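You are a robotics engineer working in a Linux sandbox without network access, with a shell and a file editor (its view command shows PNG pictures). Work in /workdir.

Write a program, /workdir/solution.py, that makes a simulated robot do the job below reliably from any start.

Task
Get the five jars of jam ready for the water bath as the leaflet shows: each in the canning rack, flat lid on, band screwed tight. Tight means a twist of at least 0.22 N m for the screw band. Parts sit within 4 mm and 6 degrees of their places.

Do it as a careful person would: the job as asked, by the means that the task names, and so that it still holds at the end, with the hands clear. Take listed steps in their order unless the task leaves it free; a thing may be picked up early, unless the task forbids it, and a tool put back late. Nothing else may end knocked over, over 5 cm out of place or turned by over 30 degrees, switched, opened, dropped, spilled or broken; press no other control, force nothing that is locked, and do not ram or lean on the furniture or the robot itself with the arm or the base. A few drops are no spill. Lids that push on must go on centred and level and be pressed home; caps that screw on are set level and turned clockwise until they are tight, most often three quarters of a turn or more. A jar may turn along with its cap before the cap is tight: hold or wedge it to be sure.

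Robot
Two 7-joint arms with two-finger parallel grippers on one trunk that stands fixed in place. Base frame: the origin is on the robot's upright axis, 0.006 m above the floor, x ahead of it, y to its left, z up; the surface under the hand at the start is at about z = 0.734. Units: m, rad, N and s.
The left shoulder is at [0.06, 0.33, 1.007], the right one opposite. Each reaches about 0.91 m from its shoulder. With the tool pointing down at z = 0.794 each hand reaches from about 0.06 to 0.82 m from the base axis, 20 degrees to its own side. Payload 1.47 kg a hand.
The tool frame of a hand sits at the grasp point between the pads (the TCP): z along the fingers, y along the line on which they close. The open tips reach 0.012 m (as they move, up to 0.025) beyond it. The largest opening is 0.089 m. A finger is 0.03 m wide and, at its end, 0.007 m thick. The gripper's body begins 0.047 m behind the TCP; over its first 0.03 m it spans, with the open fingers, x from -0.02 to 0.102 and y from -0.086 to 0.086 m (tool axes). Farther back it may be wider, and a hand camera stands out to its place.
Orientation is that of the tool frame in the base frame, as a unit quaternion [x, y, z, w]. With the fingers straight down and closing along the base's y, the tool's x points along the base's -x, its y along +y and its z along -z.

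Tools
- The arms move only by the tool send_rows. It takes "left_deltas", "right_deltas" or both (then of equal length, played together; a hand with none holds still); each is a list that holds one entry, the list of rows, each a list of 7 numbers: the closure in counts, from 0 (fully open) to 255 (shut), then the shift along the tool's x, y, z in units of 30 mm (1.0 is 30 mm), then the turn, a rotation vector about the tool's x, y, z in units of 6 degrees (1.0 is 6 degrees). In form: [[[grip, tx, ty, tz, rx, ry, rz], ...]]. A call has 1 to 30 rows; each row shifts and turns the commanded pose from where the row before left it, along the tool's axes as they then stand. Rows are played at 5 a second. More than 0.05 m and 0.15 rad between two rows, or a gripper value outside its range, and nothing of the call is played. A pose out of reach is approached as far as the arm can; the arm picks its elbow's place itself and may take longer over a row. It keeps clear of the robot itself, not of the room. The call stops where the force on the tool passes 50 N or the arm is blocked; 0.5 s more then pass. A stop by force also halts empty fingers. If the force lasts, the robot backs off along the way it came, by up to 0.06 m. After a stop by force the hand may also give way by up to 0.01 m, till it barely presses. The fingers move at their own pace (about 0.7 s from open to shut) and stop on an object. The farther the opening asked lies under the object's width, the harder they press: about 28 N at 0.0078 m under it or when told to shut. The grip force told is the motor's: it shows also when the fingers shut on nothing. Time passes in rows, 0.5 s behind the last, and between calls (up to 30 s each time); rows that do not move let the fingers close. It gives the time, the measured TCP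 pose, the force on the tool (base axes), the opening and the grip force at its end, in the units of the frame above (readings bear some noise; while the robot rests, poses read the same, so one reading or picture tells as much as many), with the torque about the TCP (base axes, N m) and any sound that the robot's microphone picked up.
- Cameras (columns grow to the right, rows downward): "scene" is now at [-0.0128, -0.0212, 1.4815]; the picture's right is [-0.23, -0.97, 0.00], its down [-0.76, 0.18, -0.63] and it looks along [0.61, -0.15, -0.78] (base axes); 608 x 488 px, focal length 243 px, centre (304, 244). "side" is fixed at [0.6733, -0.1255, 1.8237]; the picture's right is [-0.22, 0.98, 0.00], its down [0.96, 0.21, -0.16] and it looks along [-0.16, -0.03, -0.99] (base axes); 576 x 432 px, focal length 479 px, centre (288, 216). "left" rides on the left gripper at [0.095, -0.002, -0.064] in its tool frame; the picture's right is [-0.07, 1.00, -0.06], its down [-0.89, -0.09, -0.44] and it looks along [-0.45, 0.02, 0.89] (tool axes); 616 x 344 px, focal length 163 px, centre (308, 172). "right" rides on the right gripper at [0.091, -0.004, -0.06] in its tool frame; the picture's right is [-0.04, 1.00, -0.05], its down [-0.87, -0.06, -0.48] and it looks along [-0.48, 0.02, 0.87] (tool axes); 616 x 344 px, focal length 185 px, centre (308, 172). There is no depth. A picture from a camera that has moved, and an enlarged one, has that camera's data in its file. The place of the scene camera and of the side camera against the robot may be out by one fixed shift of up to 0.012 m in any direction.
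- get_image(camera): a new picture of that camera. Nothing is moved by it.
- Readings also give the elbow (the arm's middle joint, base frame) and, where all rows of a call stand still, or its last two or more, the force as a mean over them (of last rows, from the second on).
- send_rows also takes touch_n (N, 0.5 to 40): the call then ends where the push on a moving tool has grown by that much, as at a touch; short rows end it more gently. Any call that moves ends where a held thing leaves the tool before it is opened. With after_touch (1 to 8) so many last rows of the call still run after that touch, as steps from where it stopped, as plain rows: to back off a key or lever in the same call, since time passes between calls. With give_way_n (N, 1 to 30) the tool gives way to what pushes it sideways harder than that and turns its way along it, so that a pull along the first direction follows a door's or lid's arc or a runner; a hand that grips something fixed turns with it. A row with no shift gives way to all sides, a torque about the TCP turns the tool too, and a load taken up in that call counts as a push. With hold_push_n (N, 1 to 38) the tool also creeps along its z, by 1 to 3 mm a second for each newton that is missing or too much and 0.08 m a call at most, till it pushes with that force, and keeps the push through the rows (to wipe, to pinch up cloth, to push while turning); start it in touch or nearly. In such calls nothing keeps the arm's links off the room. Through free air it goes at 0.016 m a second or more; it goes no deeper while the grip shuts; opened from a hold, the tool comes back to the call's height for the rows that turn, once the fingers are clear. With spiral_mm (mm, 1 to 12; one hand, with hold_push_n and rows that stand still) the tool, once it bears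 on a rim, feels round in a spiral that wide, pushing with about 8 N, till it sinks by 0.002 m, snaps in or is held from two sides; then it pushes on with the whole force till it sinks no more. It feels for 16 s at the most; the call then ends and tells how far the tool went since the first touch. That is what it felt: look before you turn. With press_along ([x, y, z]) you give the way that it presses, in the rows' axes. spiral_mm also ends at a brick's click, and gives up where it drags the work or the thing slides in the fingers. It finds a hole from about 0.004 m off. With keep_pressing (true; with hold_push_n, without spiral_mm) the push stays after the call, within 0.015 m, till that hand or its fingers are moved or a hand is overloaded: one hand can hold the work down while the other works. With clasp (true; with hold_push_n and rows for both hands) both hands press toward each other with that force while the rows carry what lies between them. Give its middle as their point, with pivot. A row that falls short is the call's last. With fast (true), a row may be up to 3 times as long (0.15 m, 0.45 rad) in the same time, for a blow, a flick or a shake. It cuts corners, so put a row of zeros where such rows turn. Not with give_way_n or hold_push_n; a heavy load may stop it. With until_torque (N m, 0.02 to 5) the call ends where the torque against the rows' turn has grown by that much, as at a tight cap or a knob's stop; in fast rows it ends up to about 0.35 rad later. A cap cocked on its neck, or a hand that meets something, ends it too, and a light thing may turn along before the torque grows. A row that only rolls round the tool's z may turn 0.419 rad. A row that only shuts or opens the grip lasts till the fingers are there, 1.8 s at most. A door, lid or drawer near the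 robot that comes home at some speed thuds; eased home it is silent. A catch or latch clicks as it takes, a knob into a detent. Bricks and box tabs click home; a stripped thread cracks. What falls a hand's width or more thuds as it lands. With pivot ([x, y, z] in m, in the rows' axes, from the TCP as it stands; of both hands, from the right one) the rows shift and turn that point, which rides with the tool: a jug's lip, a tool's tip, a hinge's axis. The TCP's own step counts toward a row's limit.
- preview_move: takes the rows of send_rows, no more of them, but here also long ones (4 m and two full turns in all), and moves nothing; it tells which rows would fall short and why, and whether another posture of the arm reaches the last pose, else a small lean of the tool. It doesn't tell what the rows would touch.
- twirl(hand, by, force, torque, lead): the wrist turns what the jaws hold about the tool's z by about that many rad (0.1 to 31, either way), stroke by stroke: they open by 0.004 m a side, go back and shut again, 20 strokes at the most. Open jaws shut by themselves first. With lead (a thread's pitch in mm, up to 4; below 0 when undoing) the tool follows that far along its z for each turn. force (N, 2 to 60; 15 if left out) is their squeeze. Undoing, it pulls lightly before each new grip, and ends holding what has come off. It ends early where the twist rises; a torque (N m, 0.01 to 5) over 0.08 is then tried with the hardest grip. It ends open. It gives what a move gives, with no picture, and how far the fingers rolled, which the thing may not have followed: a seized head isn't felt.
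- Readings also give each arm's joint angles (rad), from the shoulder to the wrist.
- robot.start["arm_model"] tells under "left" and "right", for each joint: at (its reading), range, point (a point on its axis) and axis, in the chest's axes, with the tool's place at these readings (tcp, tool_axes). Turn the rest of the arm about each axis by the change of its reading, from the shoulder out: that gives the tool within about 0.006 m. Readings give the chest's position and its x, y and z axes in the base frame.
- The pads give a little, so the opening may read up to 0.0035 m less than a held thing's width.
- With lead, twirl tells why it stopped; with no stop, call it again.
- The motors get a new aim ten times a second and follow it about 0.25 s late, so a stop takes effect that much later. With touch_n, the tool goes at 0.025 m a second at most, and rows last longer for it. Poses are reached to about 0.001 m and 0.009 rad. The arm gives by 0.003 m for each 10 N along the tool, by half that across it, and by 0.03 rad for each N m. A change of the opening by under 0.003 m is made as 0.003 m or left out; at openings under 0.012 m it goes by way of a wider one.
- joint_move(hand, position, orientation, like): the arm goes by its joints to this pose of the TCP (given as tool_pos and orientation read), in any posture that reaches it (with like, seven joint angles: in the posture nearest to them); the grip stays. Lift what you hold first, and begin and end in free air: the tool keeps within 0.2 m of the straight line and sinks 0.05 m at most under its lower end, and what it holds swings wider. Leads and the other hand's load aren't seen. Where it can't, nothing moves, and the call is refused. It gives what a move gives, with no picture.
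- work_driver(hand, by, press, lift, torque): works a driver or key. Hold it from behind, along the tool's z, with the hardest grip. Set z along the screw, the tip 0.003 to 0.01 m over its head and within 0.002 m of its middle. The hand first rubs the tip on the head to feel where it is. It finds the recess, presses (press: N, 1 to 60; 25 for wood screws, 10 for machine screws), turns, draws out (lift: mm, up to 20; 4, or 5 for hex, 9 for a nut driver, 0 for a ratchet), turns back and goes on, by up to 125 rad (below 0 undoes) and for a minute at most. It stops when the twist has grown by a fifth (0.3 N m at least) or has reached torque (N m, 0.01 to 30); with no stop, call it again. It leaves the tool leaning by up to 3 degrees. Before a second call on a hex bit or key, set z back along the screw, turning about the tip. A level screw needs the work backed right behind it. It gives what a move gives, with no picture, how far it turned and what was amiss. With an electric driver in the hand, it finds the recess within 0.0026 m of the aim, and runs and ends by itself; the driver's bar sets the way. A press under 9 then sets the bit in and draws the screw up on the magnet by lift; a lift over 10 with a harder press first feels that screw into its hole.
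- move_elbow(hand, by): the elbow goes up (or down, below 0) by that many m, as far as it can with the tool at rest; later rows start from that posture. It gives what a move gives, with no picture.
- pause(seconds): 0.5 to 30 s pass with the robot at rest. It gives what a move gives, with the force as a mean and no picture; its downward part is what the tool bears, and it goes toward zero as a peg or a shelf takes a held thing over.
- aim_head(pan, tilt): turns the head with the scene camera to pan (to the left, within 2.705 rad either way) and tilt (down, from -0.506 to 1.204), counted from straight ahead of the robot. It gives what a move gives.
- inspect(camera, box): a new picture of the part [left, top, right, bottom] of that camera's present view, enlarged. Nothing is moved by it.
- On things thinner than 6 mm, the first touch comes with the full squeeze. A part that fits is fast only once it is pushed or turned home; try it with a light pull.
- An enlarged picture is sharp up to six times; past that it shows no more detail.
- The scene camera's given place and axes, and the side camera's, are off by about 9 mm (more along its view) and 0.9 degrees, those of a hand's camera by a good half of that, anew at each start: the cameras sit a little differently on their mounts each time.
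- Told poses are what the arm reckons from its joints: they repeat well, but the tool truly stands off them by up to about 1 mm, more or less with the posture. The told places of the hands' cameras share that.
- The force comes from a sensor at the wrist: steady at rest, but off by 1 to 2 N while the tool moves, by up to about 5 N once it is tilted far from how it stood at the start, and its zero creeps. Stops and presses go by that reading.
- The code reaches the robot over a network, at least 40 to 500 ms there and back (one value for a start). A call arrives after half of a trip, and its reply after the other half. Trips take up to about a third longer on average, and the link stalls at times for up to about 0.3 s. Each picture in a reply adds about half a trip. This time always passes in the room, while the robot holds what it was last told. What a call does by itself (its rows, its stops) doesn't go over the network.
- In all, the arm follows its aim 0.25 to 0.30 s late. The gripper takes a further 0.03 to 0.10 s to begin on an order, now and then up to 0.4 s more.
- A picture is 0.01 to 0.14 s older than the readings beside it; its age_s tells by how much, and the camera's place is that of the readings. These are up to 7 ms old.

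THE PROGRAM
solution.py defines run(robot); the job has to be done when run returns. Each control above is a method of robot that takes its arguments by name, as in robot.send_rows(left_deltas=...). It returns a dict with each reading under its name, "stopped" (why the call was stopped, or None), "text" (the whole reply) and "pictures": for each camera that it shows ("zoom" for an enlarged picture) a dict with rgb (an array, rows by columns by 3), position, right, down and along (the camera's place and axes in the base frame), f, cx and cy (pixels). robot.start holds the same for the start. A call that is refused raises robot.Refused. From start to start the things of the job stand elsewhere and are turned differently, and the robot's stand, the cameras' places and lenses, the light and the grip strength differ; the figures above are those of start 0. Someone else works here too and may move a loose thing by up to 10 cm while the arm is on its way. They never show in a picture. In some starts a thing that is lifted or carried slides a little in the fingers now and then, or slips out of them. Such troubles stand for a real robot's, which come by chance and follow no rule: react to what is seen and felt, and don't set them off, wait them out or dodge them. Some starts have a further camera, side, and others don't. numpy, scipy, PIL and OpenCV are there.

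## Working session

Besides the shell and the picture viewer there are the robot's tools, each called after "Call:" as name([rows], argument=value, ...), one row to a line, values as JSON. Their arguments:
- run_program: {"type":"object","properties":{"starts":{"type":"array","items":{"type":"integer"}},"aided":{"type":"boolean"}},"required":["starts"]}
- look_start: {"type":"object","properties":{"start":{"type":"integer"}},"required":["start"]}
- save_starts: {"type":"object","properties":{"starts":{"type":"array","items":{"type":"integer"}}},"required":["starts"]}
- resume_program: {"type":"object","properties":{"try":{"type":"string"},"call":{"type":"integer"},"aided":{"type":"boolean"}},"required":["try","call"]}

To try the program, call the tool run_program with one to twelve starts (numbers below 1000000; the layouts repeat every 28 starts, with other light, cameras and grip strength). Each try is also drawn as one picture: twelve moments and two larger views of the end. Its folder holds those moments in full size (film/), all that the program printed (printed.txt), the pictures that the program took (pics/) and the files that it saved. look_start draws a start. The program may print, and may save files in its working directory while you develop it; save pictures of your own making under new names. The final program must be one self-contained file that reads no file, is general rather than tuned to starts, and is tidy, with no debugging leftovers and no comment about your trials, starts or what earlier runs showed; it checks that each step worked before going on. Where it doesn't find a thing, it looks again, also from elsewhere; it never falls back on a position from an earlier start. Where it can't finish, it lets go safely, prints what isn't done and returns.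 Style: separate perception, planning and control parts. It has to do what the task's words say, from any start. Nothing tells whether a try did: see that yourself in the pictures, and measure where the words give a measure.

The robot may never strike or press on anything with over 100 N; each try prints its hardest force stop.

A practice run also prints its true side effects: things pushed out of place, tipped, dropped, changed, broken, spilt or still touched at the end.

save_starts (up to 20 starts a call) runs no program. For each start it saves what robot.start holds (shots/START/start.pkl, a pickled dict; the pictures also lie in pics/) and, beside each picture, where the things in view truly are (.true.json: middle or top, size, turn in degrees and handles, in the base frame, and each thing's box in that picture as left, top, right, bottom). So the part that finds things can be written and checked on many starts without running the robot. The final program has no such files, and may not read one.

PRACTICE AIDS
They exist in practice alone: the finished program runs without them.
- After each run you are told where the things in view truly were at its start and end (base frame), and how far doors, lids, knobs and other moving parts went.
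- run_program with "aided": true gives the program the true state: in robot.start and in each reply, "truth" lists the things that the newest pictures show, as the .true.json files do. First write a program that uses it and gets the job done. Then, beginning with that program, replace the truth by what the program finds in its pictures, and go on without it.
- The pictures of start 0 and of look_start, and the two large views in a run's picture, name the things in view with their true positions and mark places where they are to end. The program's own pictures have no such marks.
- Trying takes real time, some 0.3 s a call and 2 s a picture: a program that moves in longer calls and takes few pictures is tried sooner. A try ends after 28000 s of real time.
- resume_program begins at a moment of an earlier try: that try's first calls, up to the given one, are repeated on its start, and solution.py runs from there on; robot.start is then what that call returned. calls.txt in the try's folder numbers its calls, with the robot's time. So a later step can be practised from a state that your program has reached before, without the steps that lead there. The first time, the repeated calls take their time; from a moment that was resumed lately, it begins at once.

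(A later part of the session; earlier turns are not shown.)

```bash
cd /workdir && cat src/2_parts.py src/3_model.py
```

```text
# =============================================================================
# Perception: jars, lids and bands, by fitting their outlines to edges
# =============================================================================

# Circles that show as edges: radius, depth under the top, and the span of the
# visible arc in half turns from the side that faces the camera.
CIRCLES = {
    "jar": [(0.0216, 0.0, 0.0, 0.35), (0.0237, 0.0, 0.0, 1.0), (0.0222, 0.0, 0.75, 1.0),
            (0.0216, 0.006, 0.45, 1.0), (0.025, 0.006, 0.0, 0.35), (0.0253, 0.0193, 0.0, 0.25),
            (0.0271, 0.0628, 0.0, 0.4)],
    "lid": [(0.0247, 0.0, 0.0, 1.0)],
    "band": [(0.0205, 0.0, 0.0, 1.0), (0.0265, 0.0, 0.0, 1.0), (0.0278, 0.0145, 0.0, 0.35)],
}
JAR_WALL = np.linspace(0.022, 0.058, 10)
LEAST_SCORE = {"jar": 0.38, "lid": 0.5, "band": 0.4}


def edge_field(rgb):
    """Edges as vectors of their doubled direction, up to 1 long for strong ones."""
    colour = cv2.GaussianBlur(log_colour(rgb), (0, 0), 0.7)
    colour = 2.0 * colour - colour.mean(2, keepdims=True)
    gx, gy = cv2.Sobel(colour, -1, 1, 0, scale=0.3), cv2.Sobel(colour, -1, 0, 1, scale=0.3)
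    xx, yy, xy = (gx * gx).sum(2), (gy * gy).sum(2), (gx * gy).sum(2)
    return np.dstack([xx - yy, 2 * xy]) / (xx + yy + 0.07)[..., None]


def doubled(normals):
    x, y = normals[..., 0], normals[..., 1]
    return np.stack([x * x - y * y, 2 * x * y], -1)


def outline(part, view):
    """Points on the part's visible edges, their pixels and the edges' normals there."""
    frame = Pose(part.top, tilt_to(part.axis))
    eye = frame.inverse().apply(view.pose.p)
    steps = np.linspace(-1, 1, 48, endpoint=False) + 1 / 48
    points, tangents = [], []
    for radius, depth, start, end in CIRCLES[part.kind]:
        angles = azimuth(eye) + np.pi * steps[(abs(steps) > start) & (abs(steps) < end)]
        points.append(radius * heading(angles) - depth * UP)
        tangents.append(heading(angles + np.pi / 2))
    if part.kind == "jar" and np.hypot(*eye[:2]) > 1.5 * part.radius:
        for way in (-1, 1):
            angle = azimuth(eye) + way * np.arccos(part.radius / np.hypot(*eye[:2]))
            points.append(RADIUS["jar"] * heading(angle) - JAR_WALL[:, None] * UP)
            tangents.append(np.tile(UP, (len(JAR_WALL), 1)))
    points = frame.apply(part.scale * np.vstack(points))
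    pixels = view.project(points)
    along = view.project(points + 1e-4 * np.vstack(tangents) @ frame.R.T) - pixels
    normals = along[:, ::-1] * [1, -1] / np.maximum(np.linalg.norm(along, axis=1, keepdims=True), 1e-9)
    return points, pixels, normals


class Patch:
    """The edges round a part, resampled as a camera aimed at it would see them."""

    def __init__(self, view, part, step, reach=0.008):
        self.step = max(step, view.pixel_size(part.middle))
        self.view = view.aimed(part.middle, np.hypot(part.radius, part.height / 2) * 1.15 + reach, self.step)
        self.edges = edge_field(self.view.rgb)

    def slide(self, part):
        """The part shifted across the view to where its outline fits best."""
        _, pixels, normals = outline(part, self.view)
        cells = np.round(pixels).astype(int)
        corner = cells.min(0)
        template = np.zeros((*(np.ptp(cells, axis=0)[::-1] + 1), 2), np.float32)
        if template.shape[0] > len(self.edges) or template.shape[1] > len(self.edges):
            return replace(part, score=0.0)
        template[tuple((cells - corner).T[::-1])] = doubled(normals) / len(cells)
        soft = cv2.GaussianBlur(self.edges, (0, 0), 0.7)
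        _, score, _, place = cv2.minMaxLoc(cv2.matchTemplate(soft, template, cv2.TM_CCORR))
        top = self.view.on_plane(self.view.project(part.top) + place - corner, part.top[2])
        return replace(part, top=top, score=score)

    def profiles(self, pixels, normals, offsets):
        across = sample(self.edges, pixels[:, None] + offsets[:, None] * normals[:, None])
        return np.einsum("ikc,ic->ik", across, doubled(normals))

    def score(self, part):
        _, pixels, normals = outline(part, self.view)
        return float(self.profiles(pixels, normals, np.zeros(1)).mean())

    def pulls(self, part, width):
        """Weighted linear equations that draw the outline to the nearest edges."""
        points, pixels, normals = outline(part, self.view)
        offsets = np.linspace(-2.5, 2.5, 21) * width
        window = np.exp(-0.5 * (offsets / width) ** 2)
        votes = np.maximum(self.profiles(pixels, normals, offsets), 0) ** 2 * window / window.sum()
        mass = votes.sum(1)
        planes = np.c_[normals, -((pixels - self.view.centre) * normals).sum(1) / self.view.f]
        planes = planes @ self.view.pose.R.T
        sizes = (points - self.view.pose.p) @ self.view.pose.R[:, 2] / self.view.f
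        rows = np.c_[planes, np.cross(points - part.top, planes), sizes * (votes @ offsets) / (mass + 1e-6)]
        weights = np.sqrt(mass / (mass + 0.08) * 30 / len(points)) / self.step
        return rows * weights[:, None]


def refine(patch, part, guess, spread, widths):
    """Settle the part on the edges, held to the guess's height and axis by their spreads."""
    for width in np.repeat(widths, 4):
        height = np.r_[UP, 0, 0, 0, guess.top[2] - part.top[2]] / spread[0]
        tilt = np.c_[np.zeros((3, 3)), np.eye(3), np.cross(part.axis, guess.axis)] / spread[1]
        damping = np.c_[np.diag([100, 100, 100, 10, 10, 10]), np.zeros(6)]
        rows = np.vstack([patch.pulls(part, width), height, tilt, damping])
        change = np.linalg.lstsq(rows[:, :6], rows[:, 6], rcond=None)[0]
        part = replace(part, top=part.top + change[:3], axis=turn(change[3:]) @ part.axis)
    return replace(part, score=patch.score(part))


def tilted(part, tilt, count, depth=0.0):
    """The part tilted to several sides, about a point at that depth under its top."""
    sides = heading(2 * np.pi * np.arange(count) / count) @ tilt_to(part.axis).T
    axes = [turn(side * tilt) @ part.axis for side in sides]
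    return [replace(part, top=part.top + depth * (axis - part.axis), axis=axis) for axis in axes]


def best_of(parts, count):
    return sorted(parts, key=lambda part: -part.score)[:count]


def fit_part(view, guess, reach=0.012, spread=(0.005, 0.2)):
    """The best fit within reach of the guess, trying heights and tilts as their spreads allow."""
    close = view.camera != "scene"
    coarse, fine = Patch(view, guess, 0.0008, reach), Patch(view, guess, 0.0004, reach + 0.005)
    tries = [guess] + [part for tilt, count in ((0.11, 6), (0.22, 10), (0.33, 14)) if tilt < 2 * spread[1]
                       for part in tilted(guess, tilt, count)]
    lifts = (0.0, -0.005, 0.005) if close and spread[0] > 0.002 else (0.0,)
    tries = [coarse.slide(replace(part, top=part.top + UP * lift)) for part in tries for lift in lifts]
    best, = best_of([refine(fine, part, guess, spread, [2.0, 1.2]) for part in tries[:1] + best_of(tries[1:], 5)], 1)
    for _ in range(4 if close else 0):
        ray = unit(best.top - view.pose.p)
        tries = [replace(best, top=best.top + ray * shift) for shift in (-0.006, -0.003, 0.0, 0.003, 0.006)]
        tries += tilted(best, 0.07, 4) + tilted(best, 0.04, 4, best.height)
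        before, (best,) = best, best_of([refine(fine, part, guess, spread, [1.7, 1.1]) for part in tries], 1)
        if best.score < before.score + 0.01:
            break
    return best


def kind_by_colour(view, part):
    """What the colours of the top's middle and of its margin suggest, or None."""
    frame = Pose(part.top, tilt_to(part.axis))
    radii = np.array([0.005, 0.010, 0.015, 0.019, 0.023]) * part.scale
    points = frame.apply(radii[:, None, None] * heading(np.linspace(0, 2 * np.pi, 24, endpoint=False)))
    colours = sample(view.rgb, view.project(points)) + 4.0
    middle, margin = np.median(colours[:3], (0, 1)), np.median(colours[-1], 0)
    if (colours[:4, :, 0] > 1.9 * colours[:4, :, 1]).mean() > 0.2:
        return "jar"
    if np.abs(np.log(middle / margin)).max() < 0.25 and margin[2] > 0.85 * margin[1] > 0.65 * margin[0]:
        return "lid"
    if margin[2] < 0.7 * margin[1] or margin[0] > 215:
        return "band"
    return None


def is_seen(view, part):
    return (part.score > LEAST_SCORE[part.kind] and part.tilt < 0.6
            and view.shows(outline(part, view)[1]).mean() > 0.8 and kind_by_colour(view, part) == part.kind)


def round_places(view, centre, half, z, radius):
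    """Places in the plane at height z that have a round edge of about that radius."""
    grid = Grid(centre, half, 0.0013)
    edges = edge_field(grid.picture(view, z))
    steps = np.arange(-26, 27) * grid.step
    offsets = np.dstack(np.meshgrid(steps, steps))
    distance = np.linalg.norm(offsets, axis=2, keepdims=True) + 1e-9
    ring = np.exp(-0.5 * ((distance - radius) / 0.003) ** 2)
    kernel = (doubled(offsets / distance) * ring / ring.sum()).astype(np.float32)
    roundness = sum(cv2.filter2D(edges[..., c], -1, kernel[..., c]) for c in (0, 1))
    return [grid.place(cell, z) for cell in peaks(roundness, 0.025 / grid.step, 40, 0.08)]


def find_parts(view, like, half, allowed):
    """All parts like the given one within half a square's side of it, best first."""
    found = []
    for place in round_places(view, like.top, half, like.top[2], 0.023 * like.scale):
        guess = replace(like, top=place, axis=UP)
        fresh = all(level_distance(place, part.top) > 0.03 for part in found)
        if fresh and allowed(place) and kind_by_colour(view, guess) in (like.kind, None):
            part = fit_part(view, guess, 0.008)
            if is_seen(view, part) and all(level_distance(part.top, other.top) > 0.03 for other in found):
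                found.append(part)
    return best_of(found, len(found))


# =============================================================================
# Perception: what else stands on the table
# =============================================================================

def find_leaflet(view, rack):
    """The leaflet's frame, at the middle of its white lower edge behind the rack, or None."""
    white = log_colour(view.rgb).min(2)
    origin = np.r_[rack.centre[:2], rack.table]
    distances, contrast, leaflet = np.arange(0.10, 0.35, 0.002), 0.1, None
    for angle in np.radians(np.arange(-40, 41)):
        lines = (origin + distances[:, None, None] * heading(angle)
                 + np.linspace(-0.15, 0.15, 31)[:, None] * heading(angle + np.pi / 2))
        shades = sample(white, view.project(lines))
        steps = np.percentile(shades[5:] - shades[:-5], 30, axis=1)
        if steps.max() > contrast:
            contrast = steps.max()
            leaflet = Pose(lines[steps.argmax() + 2, 15], about(UP, angle) @ about(Y, LEAFLET_LEAN))
    if leaflet is None:
        return None
    across, width = np.linspace(-0.42, 0.42, 169), round(LEAFLET_SIZE[0] / 0.005)
    sheet = np.dstack(np.broadcast_arrays(0.0, across, np.linspace(0.005, 0.12, 24)[:, None]))
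    steps = np.median(np.gradient(sample(white, view.project(leaflet.apply(sheet))), axis=1), axis=0)
    right = ndimage.uniform_filter1d(steps[:-width] - steps[width:], 3).argmax()
    return leaflet.shifted(leaflet.R[:, 1] * across[right + width // 2])


class Ground:
    """The height of the table top and of the wooden boards on it."""

    def __init__(self, view, rack):
        self.grid = Grid(rack.centre, np.array([0.45, 0.75]), 0.002)
        colour = log_colour(self.grid.picture(view, rack.table + BOARD_THICKNESS))
        warmth = cv2.medianBlur(colour[..., 0] - colour[..., 2], 3)
        near = np.abs(self.grid.points()[..., :2] - rack.centre[:2]) < [0.15, 0.5]
        wood = (warmth > np.mean(np.percentile(warmth[near.all(2)], [25, 75]))).astype(np.uint8)
        wood = cv2.morphologyEx(wood, cv2.MORPH_OPEN, disc(7))
        wood = cv2.dilate(ndimage.binary_fill_holes(wood).astype(np.uint8), disc(2))
        self.heights = rack.table + BOARD_THICKNESS * wood

    def height(self, points):
        return self.heights[self.grid.cells(points)]


# =============================================================================
# Planning: what the arms reach and what is in their way
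# =============================================================================

class Kinematics:
    """One arm's geometry. Joint angles come as rows of seven, one row for each pose."""

    def __init__(self, model, chest):
        self.zero = np.array(model["at"])
        self.low, self.high = np.array(model["range"]).T
        self.points = chest.apply(model["point"])
        self.axes = np.array([chest.R @ unit(axis) for axis in model["axis"]])
        self.tool = chest @ Pose(np.array(model["tcp"]), turn(rotvec(np.array(model["tool_axes"]).T)))
        self.shoulder = self.points[0]
        self.roll_sign = np.sign(self.axes[6] @ self.tool.R[:, 2])
        self.length = np.linalg.norm(np.diff(self.points[[0, 3, 4]], axis=0), axis=1).sum()

    def forward(self, angles):
        """The tool's poses, and a point on and the direction of each joint's axis."""
        link, points, axes = Pose(np.zeros((len(angles), 3)), np.eye(3)), [], []
        for point, axis, change in zip(self.points, self.axes, (angles - self.zero).T):
            points.append(link.apply(point))
            axes.append(link.R @ axis)
            R = about(axis, change)
            link = link @ Pose(point - R @ point, R)
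        return link @ self.tool, np.stack(points, 1), np.stack(axes, 1)

    def solve(self, goals, wrist=(0.0, 1.2)):
        """Elbow-up postures for the goals, and their costs: infinite where out of reach."""
        angles = np.tile([0.0, 0.25, 0.0, 1.7, *wrist, 0.0], (len(goals), 1))
        angles[:, 0] = self.axes[0, 2] * azimuth((goals.p - 0.25 * goals.R[:, :, 2] - self.shoulder).T)
        for _ in range(14):
            tool, points, axes = self.forward(angles)
            rest = tool.R.swapaxes(1, 2) @ goals.R
            roll = np.arctan2(rest[:, 1, 0] - rest[:, 0, 1], rest[:, 0, 0] + rest[:, 1, 1])
            miss = np.c_[goals.p - tool.p, 0.2 * rotvec(goals.R @ (tool.R @ about(UP, roll)).swapaxes(1, 2))]
            rates = np.concatenate([np.cross(axes, tool.p[:, None] - points), 0.2 * axes], 2)
            change = rates @ np.linalg.solve(rates.swapaxes(1, 2) @ rates + 1e-4 * np.eye(6), miss[..., None])
            angles = angles + change[..., 0] / np.maximum(1.0, np.abs(change).max(1) / 0.4)
            angles[:, 6] = wrap(angles[:, 6] + self.roll_sign * roll)
        span = np.linalg.norm(points[:, 4] - self.shoulder, axis=1)
        leeway = np.minimum(angles - self.low, self.high - angles)
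        cost = (penalty(self.length - span, 0.015, 0.06) + penalty(span, 0.17, 0.28)
                + penalty(leeway[:, :6].min(1), 0.1, 0.4) + penalty(leeway[:, 6], 0.3, 0.8))
        return angles, np.where(np.linalg.norm(miss, axis=1) < 0.001, cost, np.inf)

    def winding(self, start, roll, goal, goal_roll):
        """The turn about the vertical between two poses that keeps the wrist within its range."""
        swing = azimuth(goal.R[:, 1]) - azimuth(start.R[:, 1])
        arm = azimuth(goal.p - self.shoulder) - azimuth(start.p - self.shoulder)
        return nearest_yaw(swing, arm - self.roll_sign * (goal_roll - roll), 2 * np.pi)


def penalty(margin, least, enough):
    """0 for an ample margin, rising to 1 at the least one, infinite below it."""
    return np.where(margin < least, np.inf, np.clip((enough - margin) / (enough - least), 0, 1) ** 2)


def tip_length(opening):
    """How far the fingertips reach beyond the tool point."""
    return np.interp(opening, [0.0, 0.042, 0.054, 0.072, 0.089], [0.025, 0.0233, 0.0215, 0.018, 0.012])


def box_distance(points, low, high):
    outside = np.maximum(low - points, points - high)
    return np.linalg.norm(np.maximum(outside, 0), axis=-1) + np.minimum(outside.max(-1), 0)


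class Shape:
    """A hand as boxes in its tool frame, with the fingers anywhere between two openings."""

    def __init__(self, camera, narrow, wide):
        tip, inner, outer = tip_length(narrow), narrow / 2, wide / 2
        finger = np.array([[[-PAD_HALF_WIDTH, inner, tip - 0.04], [PAD_HALF_WIDTH, outer + 0.0075, tip]],
                           [[-0.009, inner, tip - 0.045], [0.009, outer + 0.0135, tip - 0.009]],
                           [[-0.018, inner, tip - 0.062], [0.018, outer + 0.026, tip - 0.04]],
                           [[-0.012, inner, tip - 0.095], [0.012, outer + 0.046, tip - 0.06]]])
        body = np.array([[[-0.028, -0.053, -0.09], [0.028, 0.053, -0.047]],
                         [[-0.038, -0.053, -0.16], [0.038, 0.053, -0.09]],
                         [[-0.057, -0.028, -0.122], [-0.028, 0.028, -0.083]],
                         [[-0.043, -0.058, -0.3], [0.043, 0.058, -0.16]],
                         [[0.03, -0.008, -0.135], [camera[0], 0.008, camera[2] - 0.02]],
                         camera + np.array([[-0.015, -0.015, -0.04], [0.025, 0.015, 0.002]])])
        body += np.array([-0.004, 0.004])[:, None]
        self.boxes = np.vstack([finger, np.sort(finger * [1, -1, 1], axis=1), body])
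        spacings = [0.007, 0.007, 0.02, 0.02] * 2 + [0.025] * len(body)
        self.points = np.vstack([self.skin(*box, spacing) for box, spacing in zip(self.boxes, spacings)])

    @staticmethod
    def skin(low, high, spacing):
        sides = [np.linspace(a, b, int(np.ceil((b - a) / spacing)) + 1) for a, b in zip(low, high)]
        points = np.stack(np.meshgrid(*sides), -1).reshape(-1, 3)
        return points[((points == low) | (points == high)).sum(1) >= 2]

    def distance(self, points):
        return min(box_distance(points, *box).min() for box in self.boxes)


class Obstacles:
    """The things on the table as upright cylinders, with the leaflet and the ground."""

    def __init__(self, rack, parts, leaflet, ground):
        self.rack, self.leaflet, self.ground = rack, leaflet, ground
        tops = [(rack.centre, PLATE_RADIUS), (rack.centre + UP * KNOB_HEIGHT * rack.scale, KNOB_RADIUS)]
        tops += [(rack.seat(ring) + UP * RING_HEIGHT * rack.scale, RING_RADIUS) for ring in range(COUNT)]
        for part in parts:
            steps = JAR_PROFILE if part.kind == "jar" else [(RADIUS[part.kind], 0.0)]
            highest = part.top + UP * part.radius * np.sin(part.tilt)
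            tops += [(highest - part.axis * depth * rack.scale, radius) for radius, depth in steps]
        self.cylinders = [(top, radius * rack.scale) for top, radius in tops]

    def to_leaflet(self, points):
        if self.leaflet is None:
            return np.full(np.shape(points)[:-1], np.inf)
        width, length = LEAFLET_SIZE
        return box_distance(self.leaflet.inverse().apply(points), [0.0, -width / 2, -0.1], [0.3, width / 2, length])

    def clearance(self, points):
        """For each row of points, the least distance from anything but the ground."""
        least = np.minimum(self.to_leaflet(points).min(1) - 0.01, 0.03)
        for top, radius in self.cylinders:
            rows, columns = np.nonzero(points[..., 2] < top[2] + 0.03)
            offsets = points[rows, columns] - top
            np.minimum.at(least, rows, np.maximum(np.hypot(offsets[:, 0], offsets[:, 1]) - radius, offsets[:, 2]))
        return least

    def cost(self, poses, shape):
        """How tight the poses are for the hand; far to the sides there may be walls."""
        points = poses.apply(shape.points)
        aside = np.maximum(np.abs(points[..., 1] - self.rack.centre[1]).max(1) - 0.5, 0)
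        grounded = (points[..., 2] - self.ground.height(points)).min(1) < 0.001
        return np.where(grounded, np.inf, 2 * penalty(self.clearance(points), 0.0005, 0.012) + 15 * aside)


# =============================================================================
# Planning: holds, strokes and paths
# =============================================================================

YAWS = np.radians(np.arange(0, 360, 10))
LEANS = np.radians([0, 8, 16, 24, 32, -8, -16])
# How far the fingertips go under a part's top, the preferred depth first.
DEPTHS = {"jar": (0.031,), "lid": (0.0045, 0.0028), "band": (0.012, 0.009, 0.006)}
LEAST_DEPTH = {"jar": 0.0235, "lid": 0.0025, "band": 0.004}
# How much wider than a part the jaws open, on the table and in the rack.
WIDE, SNUG = 0.018, 0.009


def pointing(lean):
    """The tool's axes, fingers down and camera ahead, with the wrist leaning back."""
    return about(Y, -lean) @ np.diag([1.0, -1.0, -1.0])


def hold_at(part, lean, depth):
    """The tool in the part's frame when its fingertips are that far under the top."""
    R = pointing(lean)
    return Pose(-UP * depth - R[:, 2] * tip_length(2 * part.radius), R)


def holds_of(part):
    """The ways to hold a part, with what each costs."""
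    for lean in LEANS:
        for depth in DEPTHS[part.kind]:
            if part.kind != "lid":
                depth -= PAD_HALF_WIDTH * abs(np.sin(lean)) / part.scale
            if depth >= LEAST_DEPTH[part.kind]:
                yield hold_at(part, lean, depth * part.scale), abs(lean) + 200 * (DEPTHS[part.kind][0] - depth)


def around(part, hold, yaws=YAWS):
    """The tool's poses for a hold, all round the part's axis."""
    return Pose(part.top, tilt_to(part.axis) @ about(UP, yaws)) @ hold


def aligned(pose, held, place):
    """The tool pose nearest to this one that has the held part upright at its place."""
    R = tilt_to(pose.R @ held.axis).T @ pose.R
    return Pose(place.top - R @ held.top, R)


def between(start, goal, step, swing=0.0):
    """Evenly spaced poses up to the goal, turning by the swing about the vertical on the way."""
    rest = rotvec(start.R.T @ about(UP, -swing) @ goal.R)
    count = max(np.linalg.norm(goal.p - start.p) / step, (abs(swing) + np.linalg.norm(rest)) / TURN_STEP, 1)
    shares = np.linspace(0, 1, int(np.ceil(count)) + 1)[1:]
    return Pose(start.p + np.outer(shares, goal.p - start.p),
                about(UP, swing * shares) @ start.R @ about(rest, shares))


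@dataclass
class Twist:
    """Where the turning hand holds a band while the other one presses on the lid."""
    hand: str
    grip: Pose
    ready: Pose
    approach: Pose
    press: Pose


class Planner:
    def __init__(self, kinematics, cameras):
        self.kinematics, self.cameras = kinematics, cameras

    def shape(self, hand, part, spare):
        return Shape(self.cameras[hand], 2 * part.radius, 2 * part.radius + spare)

    def rate(self, hand, poses, shape, obstacles):
        """The cost of working at each pose, coming from above, and the wrist's roll there."""
        height = obstacles.rack.table + CARRY_HEIGHT
        angles, cost = self.kinematics[hand].solve(poses.shifted(np.outer(height - poses.p[:, 2], UP)))
        fit = np.isfinite(cost)
        if fit.any():
            cost[fit] += obstacles.cost(poses[fit], shape)
        return cost, angles[:, 6]

    def hold_costs(self, hand, part, spare, obstacles):
        """For each way to hold the part, the cost of the best pose that holds it so."""
        if level_distance(part.top, self.kinematics[hand].shoulder) > 0.87:
            return np.array([np.inf for _ in holds_of(part)])
        shape = self.shape(hand, part, spare)
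        poses = Pose.join([around(part, hold, YAWS[::2]) for hold, _ in holds_of(part)])
        return self.rate(hand, poses, shape, obstacles)[0].reshape(-1, len(YAWS[::2])).min(1)

    def transfer(self, parts, places, obstacles_without, busy):
        """Which hand takes which part to which place next, so that all can be served."""
        own = np.array([cost for _, cost in holds_of(parts[0])])
        picks, puts = (np.array([[self.hold_costs(hand, part, spare, obstacles_without(part)) for hand in HANDS]
                                 for part in group]) for group, spare in ((parts, WIDE), (places, SNUG)))
        costs = (picks[:, None] + puts[None] + own).min(3)
        pairs = list(zip(*linear_sum_assignment(np.minimum(costs.min(2), 50.0))))
        change = [0.0 if hand == busy else 0.2 for hand in HANDS]
        cost, i, j, h = min((costs[i, j, h] + change[h] + 3 * parts[i].failures, i, j, h)
                            for i, j in pairs for h in (0, 1))
        if not np.isfinite(cost):
            raise Mishap(f"no hand can bring a {parts[0].kind} to the rack")
        return HANDS[h], i, j, puts[j, h] + own

    def best_pose(self, hand, part, holds, spare, obstacles, roll):
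        """The cheapest pose for any of the holds (with their costs), near the wrist's present roll."""
        poses = Pose.join([around(part, hold) for hold, _ in holds])
        cost, rolls = self.rate(hand, poses, self.shape(hand, part, spare), obstacles)
        cost += np.repeat([extra for _, extra in holds], len(YAWS)) + 0.06 * np.abs(rolls - roll)
        if not np.isfinite(cost.min()):
            raise Mishap(f"the {hand} hand has no room at the {part.kind}")
        return poses[cost.argmin()]

    def stroke(self, hand, band, holds, obstacles):
        """The start and the angle of the longest clockwise turn, for the first hold that turns well."""
        strokes = []
        for rank, hold in enumerate(holds):
            poses = around(band, hold, -YAWS)
            cost, rolls = self.rate(hand, poses, self.shape(hand, band, SNUG), obstacles)
            free = np.isfinite(cost + np.roll(cost, -1)) & (np.abs(np.roll(rolls, -1) - rolls) < 1.0)
            angles = YAWS[[np.roll(free, -start).argmin() for start in range(len(YAWS))]]
            strokes.append((min(angles.max(), 3.5) - 0.2 * rank, poses[angles.argmax()], angles.max()))
        _, start, angle = max(strokes, key=lambda stroke: stroke[0])
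        if angle < 0.15:
            raise Mishap(f"the {hand} hand has no room to turn the band")
        return start, angle

    def twists(self, band, obstacles):
        """The ways to tighten a band with two hands, the best first."""
        options = []
        for hand, lean, slope in product(HANDS, np.radians([16, 23, 30]), np.radians([24, 30, 36])):
            other = OTHER[hand]
            turner, presser = self.shape(hand, band, SNUG), Shape(self.cameras[other], PRESS_OPENING, PRESS_OPENING)
            hold = hold_at(band, -lean, DEPTHS["band"][0] * band.scale)
            R = pointing(np.pi / 2 - slope)
            touch = Pose(-UP * LID_RECESS * band.scale - R @ [-PAD_HALF_WIDTH, 0, tip_length(PRESS_OPENING)], R)
            gap = min(turner.distance((hold.swung(UP, swing).inverse() @ touch).apply(presser.points))
                      for swing in (-TWIST_STROKE / 2, TWIST_STROKE / 2))
            if gap < 0:
                continue
            grips = around(band, hold, YAWS + TWIST_STROKE / 2)
            ways_in = [around(band, touch.shifted(-back * X + up * UP))
                       for back, up in ((0.10, 0.08), (0.04, 0.02), (0.0, 0.0))]
            cost = (self.rate(hand, grips, turner, obstacles)[0] + obstacles.cost(ways_in[-1], presser)
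                    + self.rate(hand, grips.swung(band.top, -TWIST_STROKE), turner, obstacles)[0]
                    + penalty(gap, 0.0, 0.006) + penalty(-SIDE[other] * np.sin(YAWS), 0.3, 0.9) + lean + 3 * slope)
            for poses in ways_in[::2]:
                angles, strain = self.kinematics[other].solve(poses, (0.9, 1.2))
                cost += strain + penalty(angles[:, 5], 0.4, 0.9)
            options += [(cost[k], Twist(hand, grips[k], *(poses[k] for poses in ways_in)))
                        for k in np.flatnonzero(np.isfinite(cost))]
        return [twist for _, twist in sorted(options, key=lambda option: option[0])]

    def path(self, hand, start, roll, goal, obstacles, step):
        """Poses from one place in free air to another, round the leaflet if need be."""
        kinematics = self.kinematics[hand]
        swing = kinematics.winding(start, roll, goal, kinematics.solve(goal[None])[0][0, 6])
        poses = between(start, goal, step, swing)
        if obstacles is None or len(poses) < 3:
            return poses
        points = Shape(self.cameras[hand], 0.05, 0.08).points
        wanted = min(0.03, obstacles.to_leaflet(Pose.join([start, goal]).apply(points)).min() - 0.003)
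        for detour in (0.0, 0.04, 0.08, 0.12, 0.16):
            poses = between(start, goal, step / (1 + 8 * detour), swing)
            bow = np.sin(np.linspace(0, np.pi, len(poses) + 1)[1:]) * min(detour, 0.008 * len(poses))
            poses = poses.shifted(np.outer(bow, 0.5 * UP - X))
            if obstacles.to_leaflet(poses.apply(points)).min() > wanted:
                return poses
        raise Mishap(f"the leaflet is in the way of the {hand} hand")

    def lookouts(self, hand, point, obstacles, attitudes):
        """Poses in reach from which the hand's camera sees the point, turned and tilted as asked."""
        kinematics, shape = self.kinematics[hand], Shape(self.cameras[hand], 0.05, 0.089)
        outward = about(UP, azimuth(point - kinematics.shoulder))
        for yaw, back, aside in attitudes:
            R = outward @ turn([aside, -back, 0.0]) @ about(UP, yaw) @ pointing(0.0)
            place = point - 0.12 * R[:, 2] - 0.03 * R[:, 0]
            place[2] = obstacles.rack.table + CARRY_HEIGHT
            poses = Pose(place - np.outer(np.arange(0, 0.16, 0.01), outward[:, 0]), R)
            good = (kinematics.solve(poses)[1] < 1.5) & (obstacles.clearance(poses.apply(shape.points)) > 0.025)
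            if good.any():
                yield poses[good.argmax()]

    def park(self, hand):
        """High and to its own side, out of the head camera's way."""
        return Pose(np.array([0.33, 0.38 * SIDE[hand], 1.12]), about(UP, -0.5 * SIDE[hand]) @ pointing(0.0))
```

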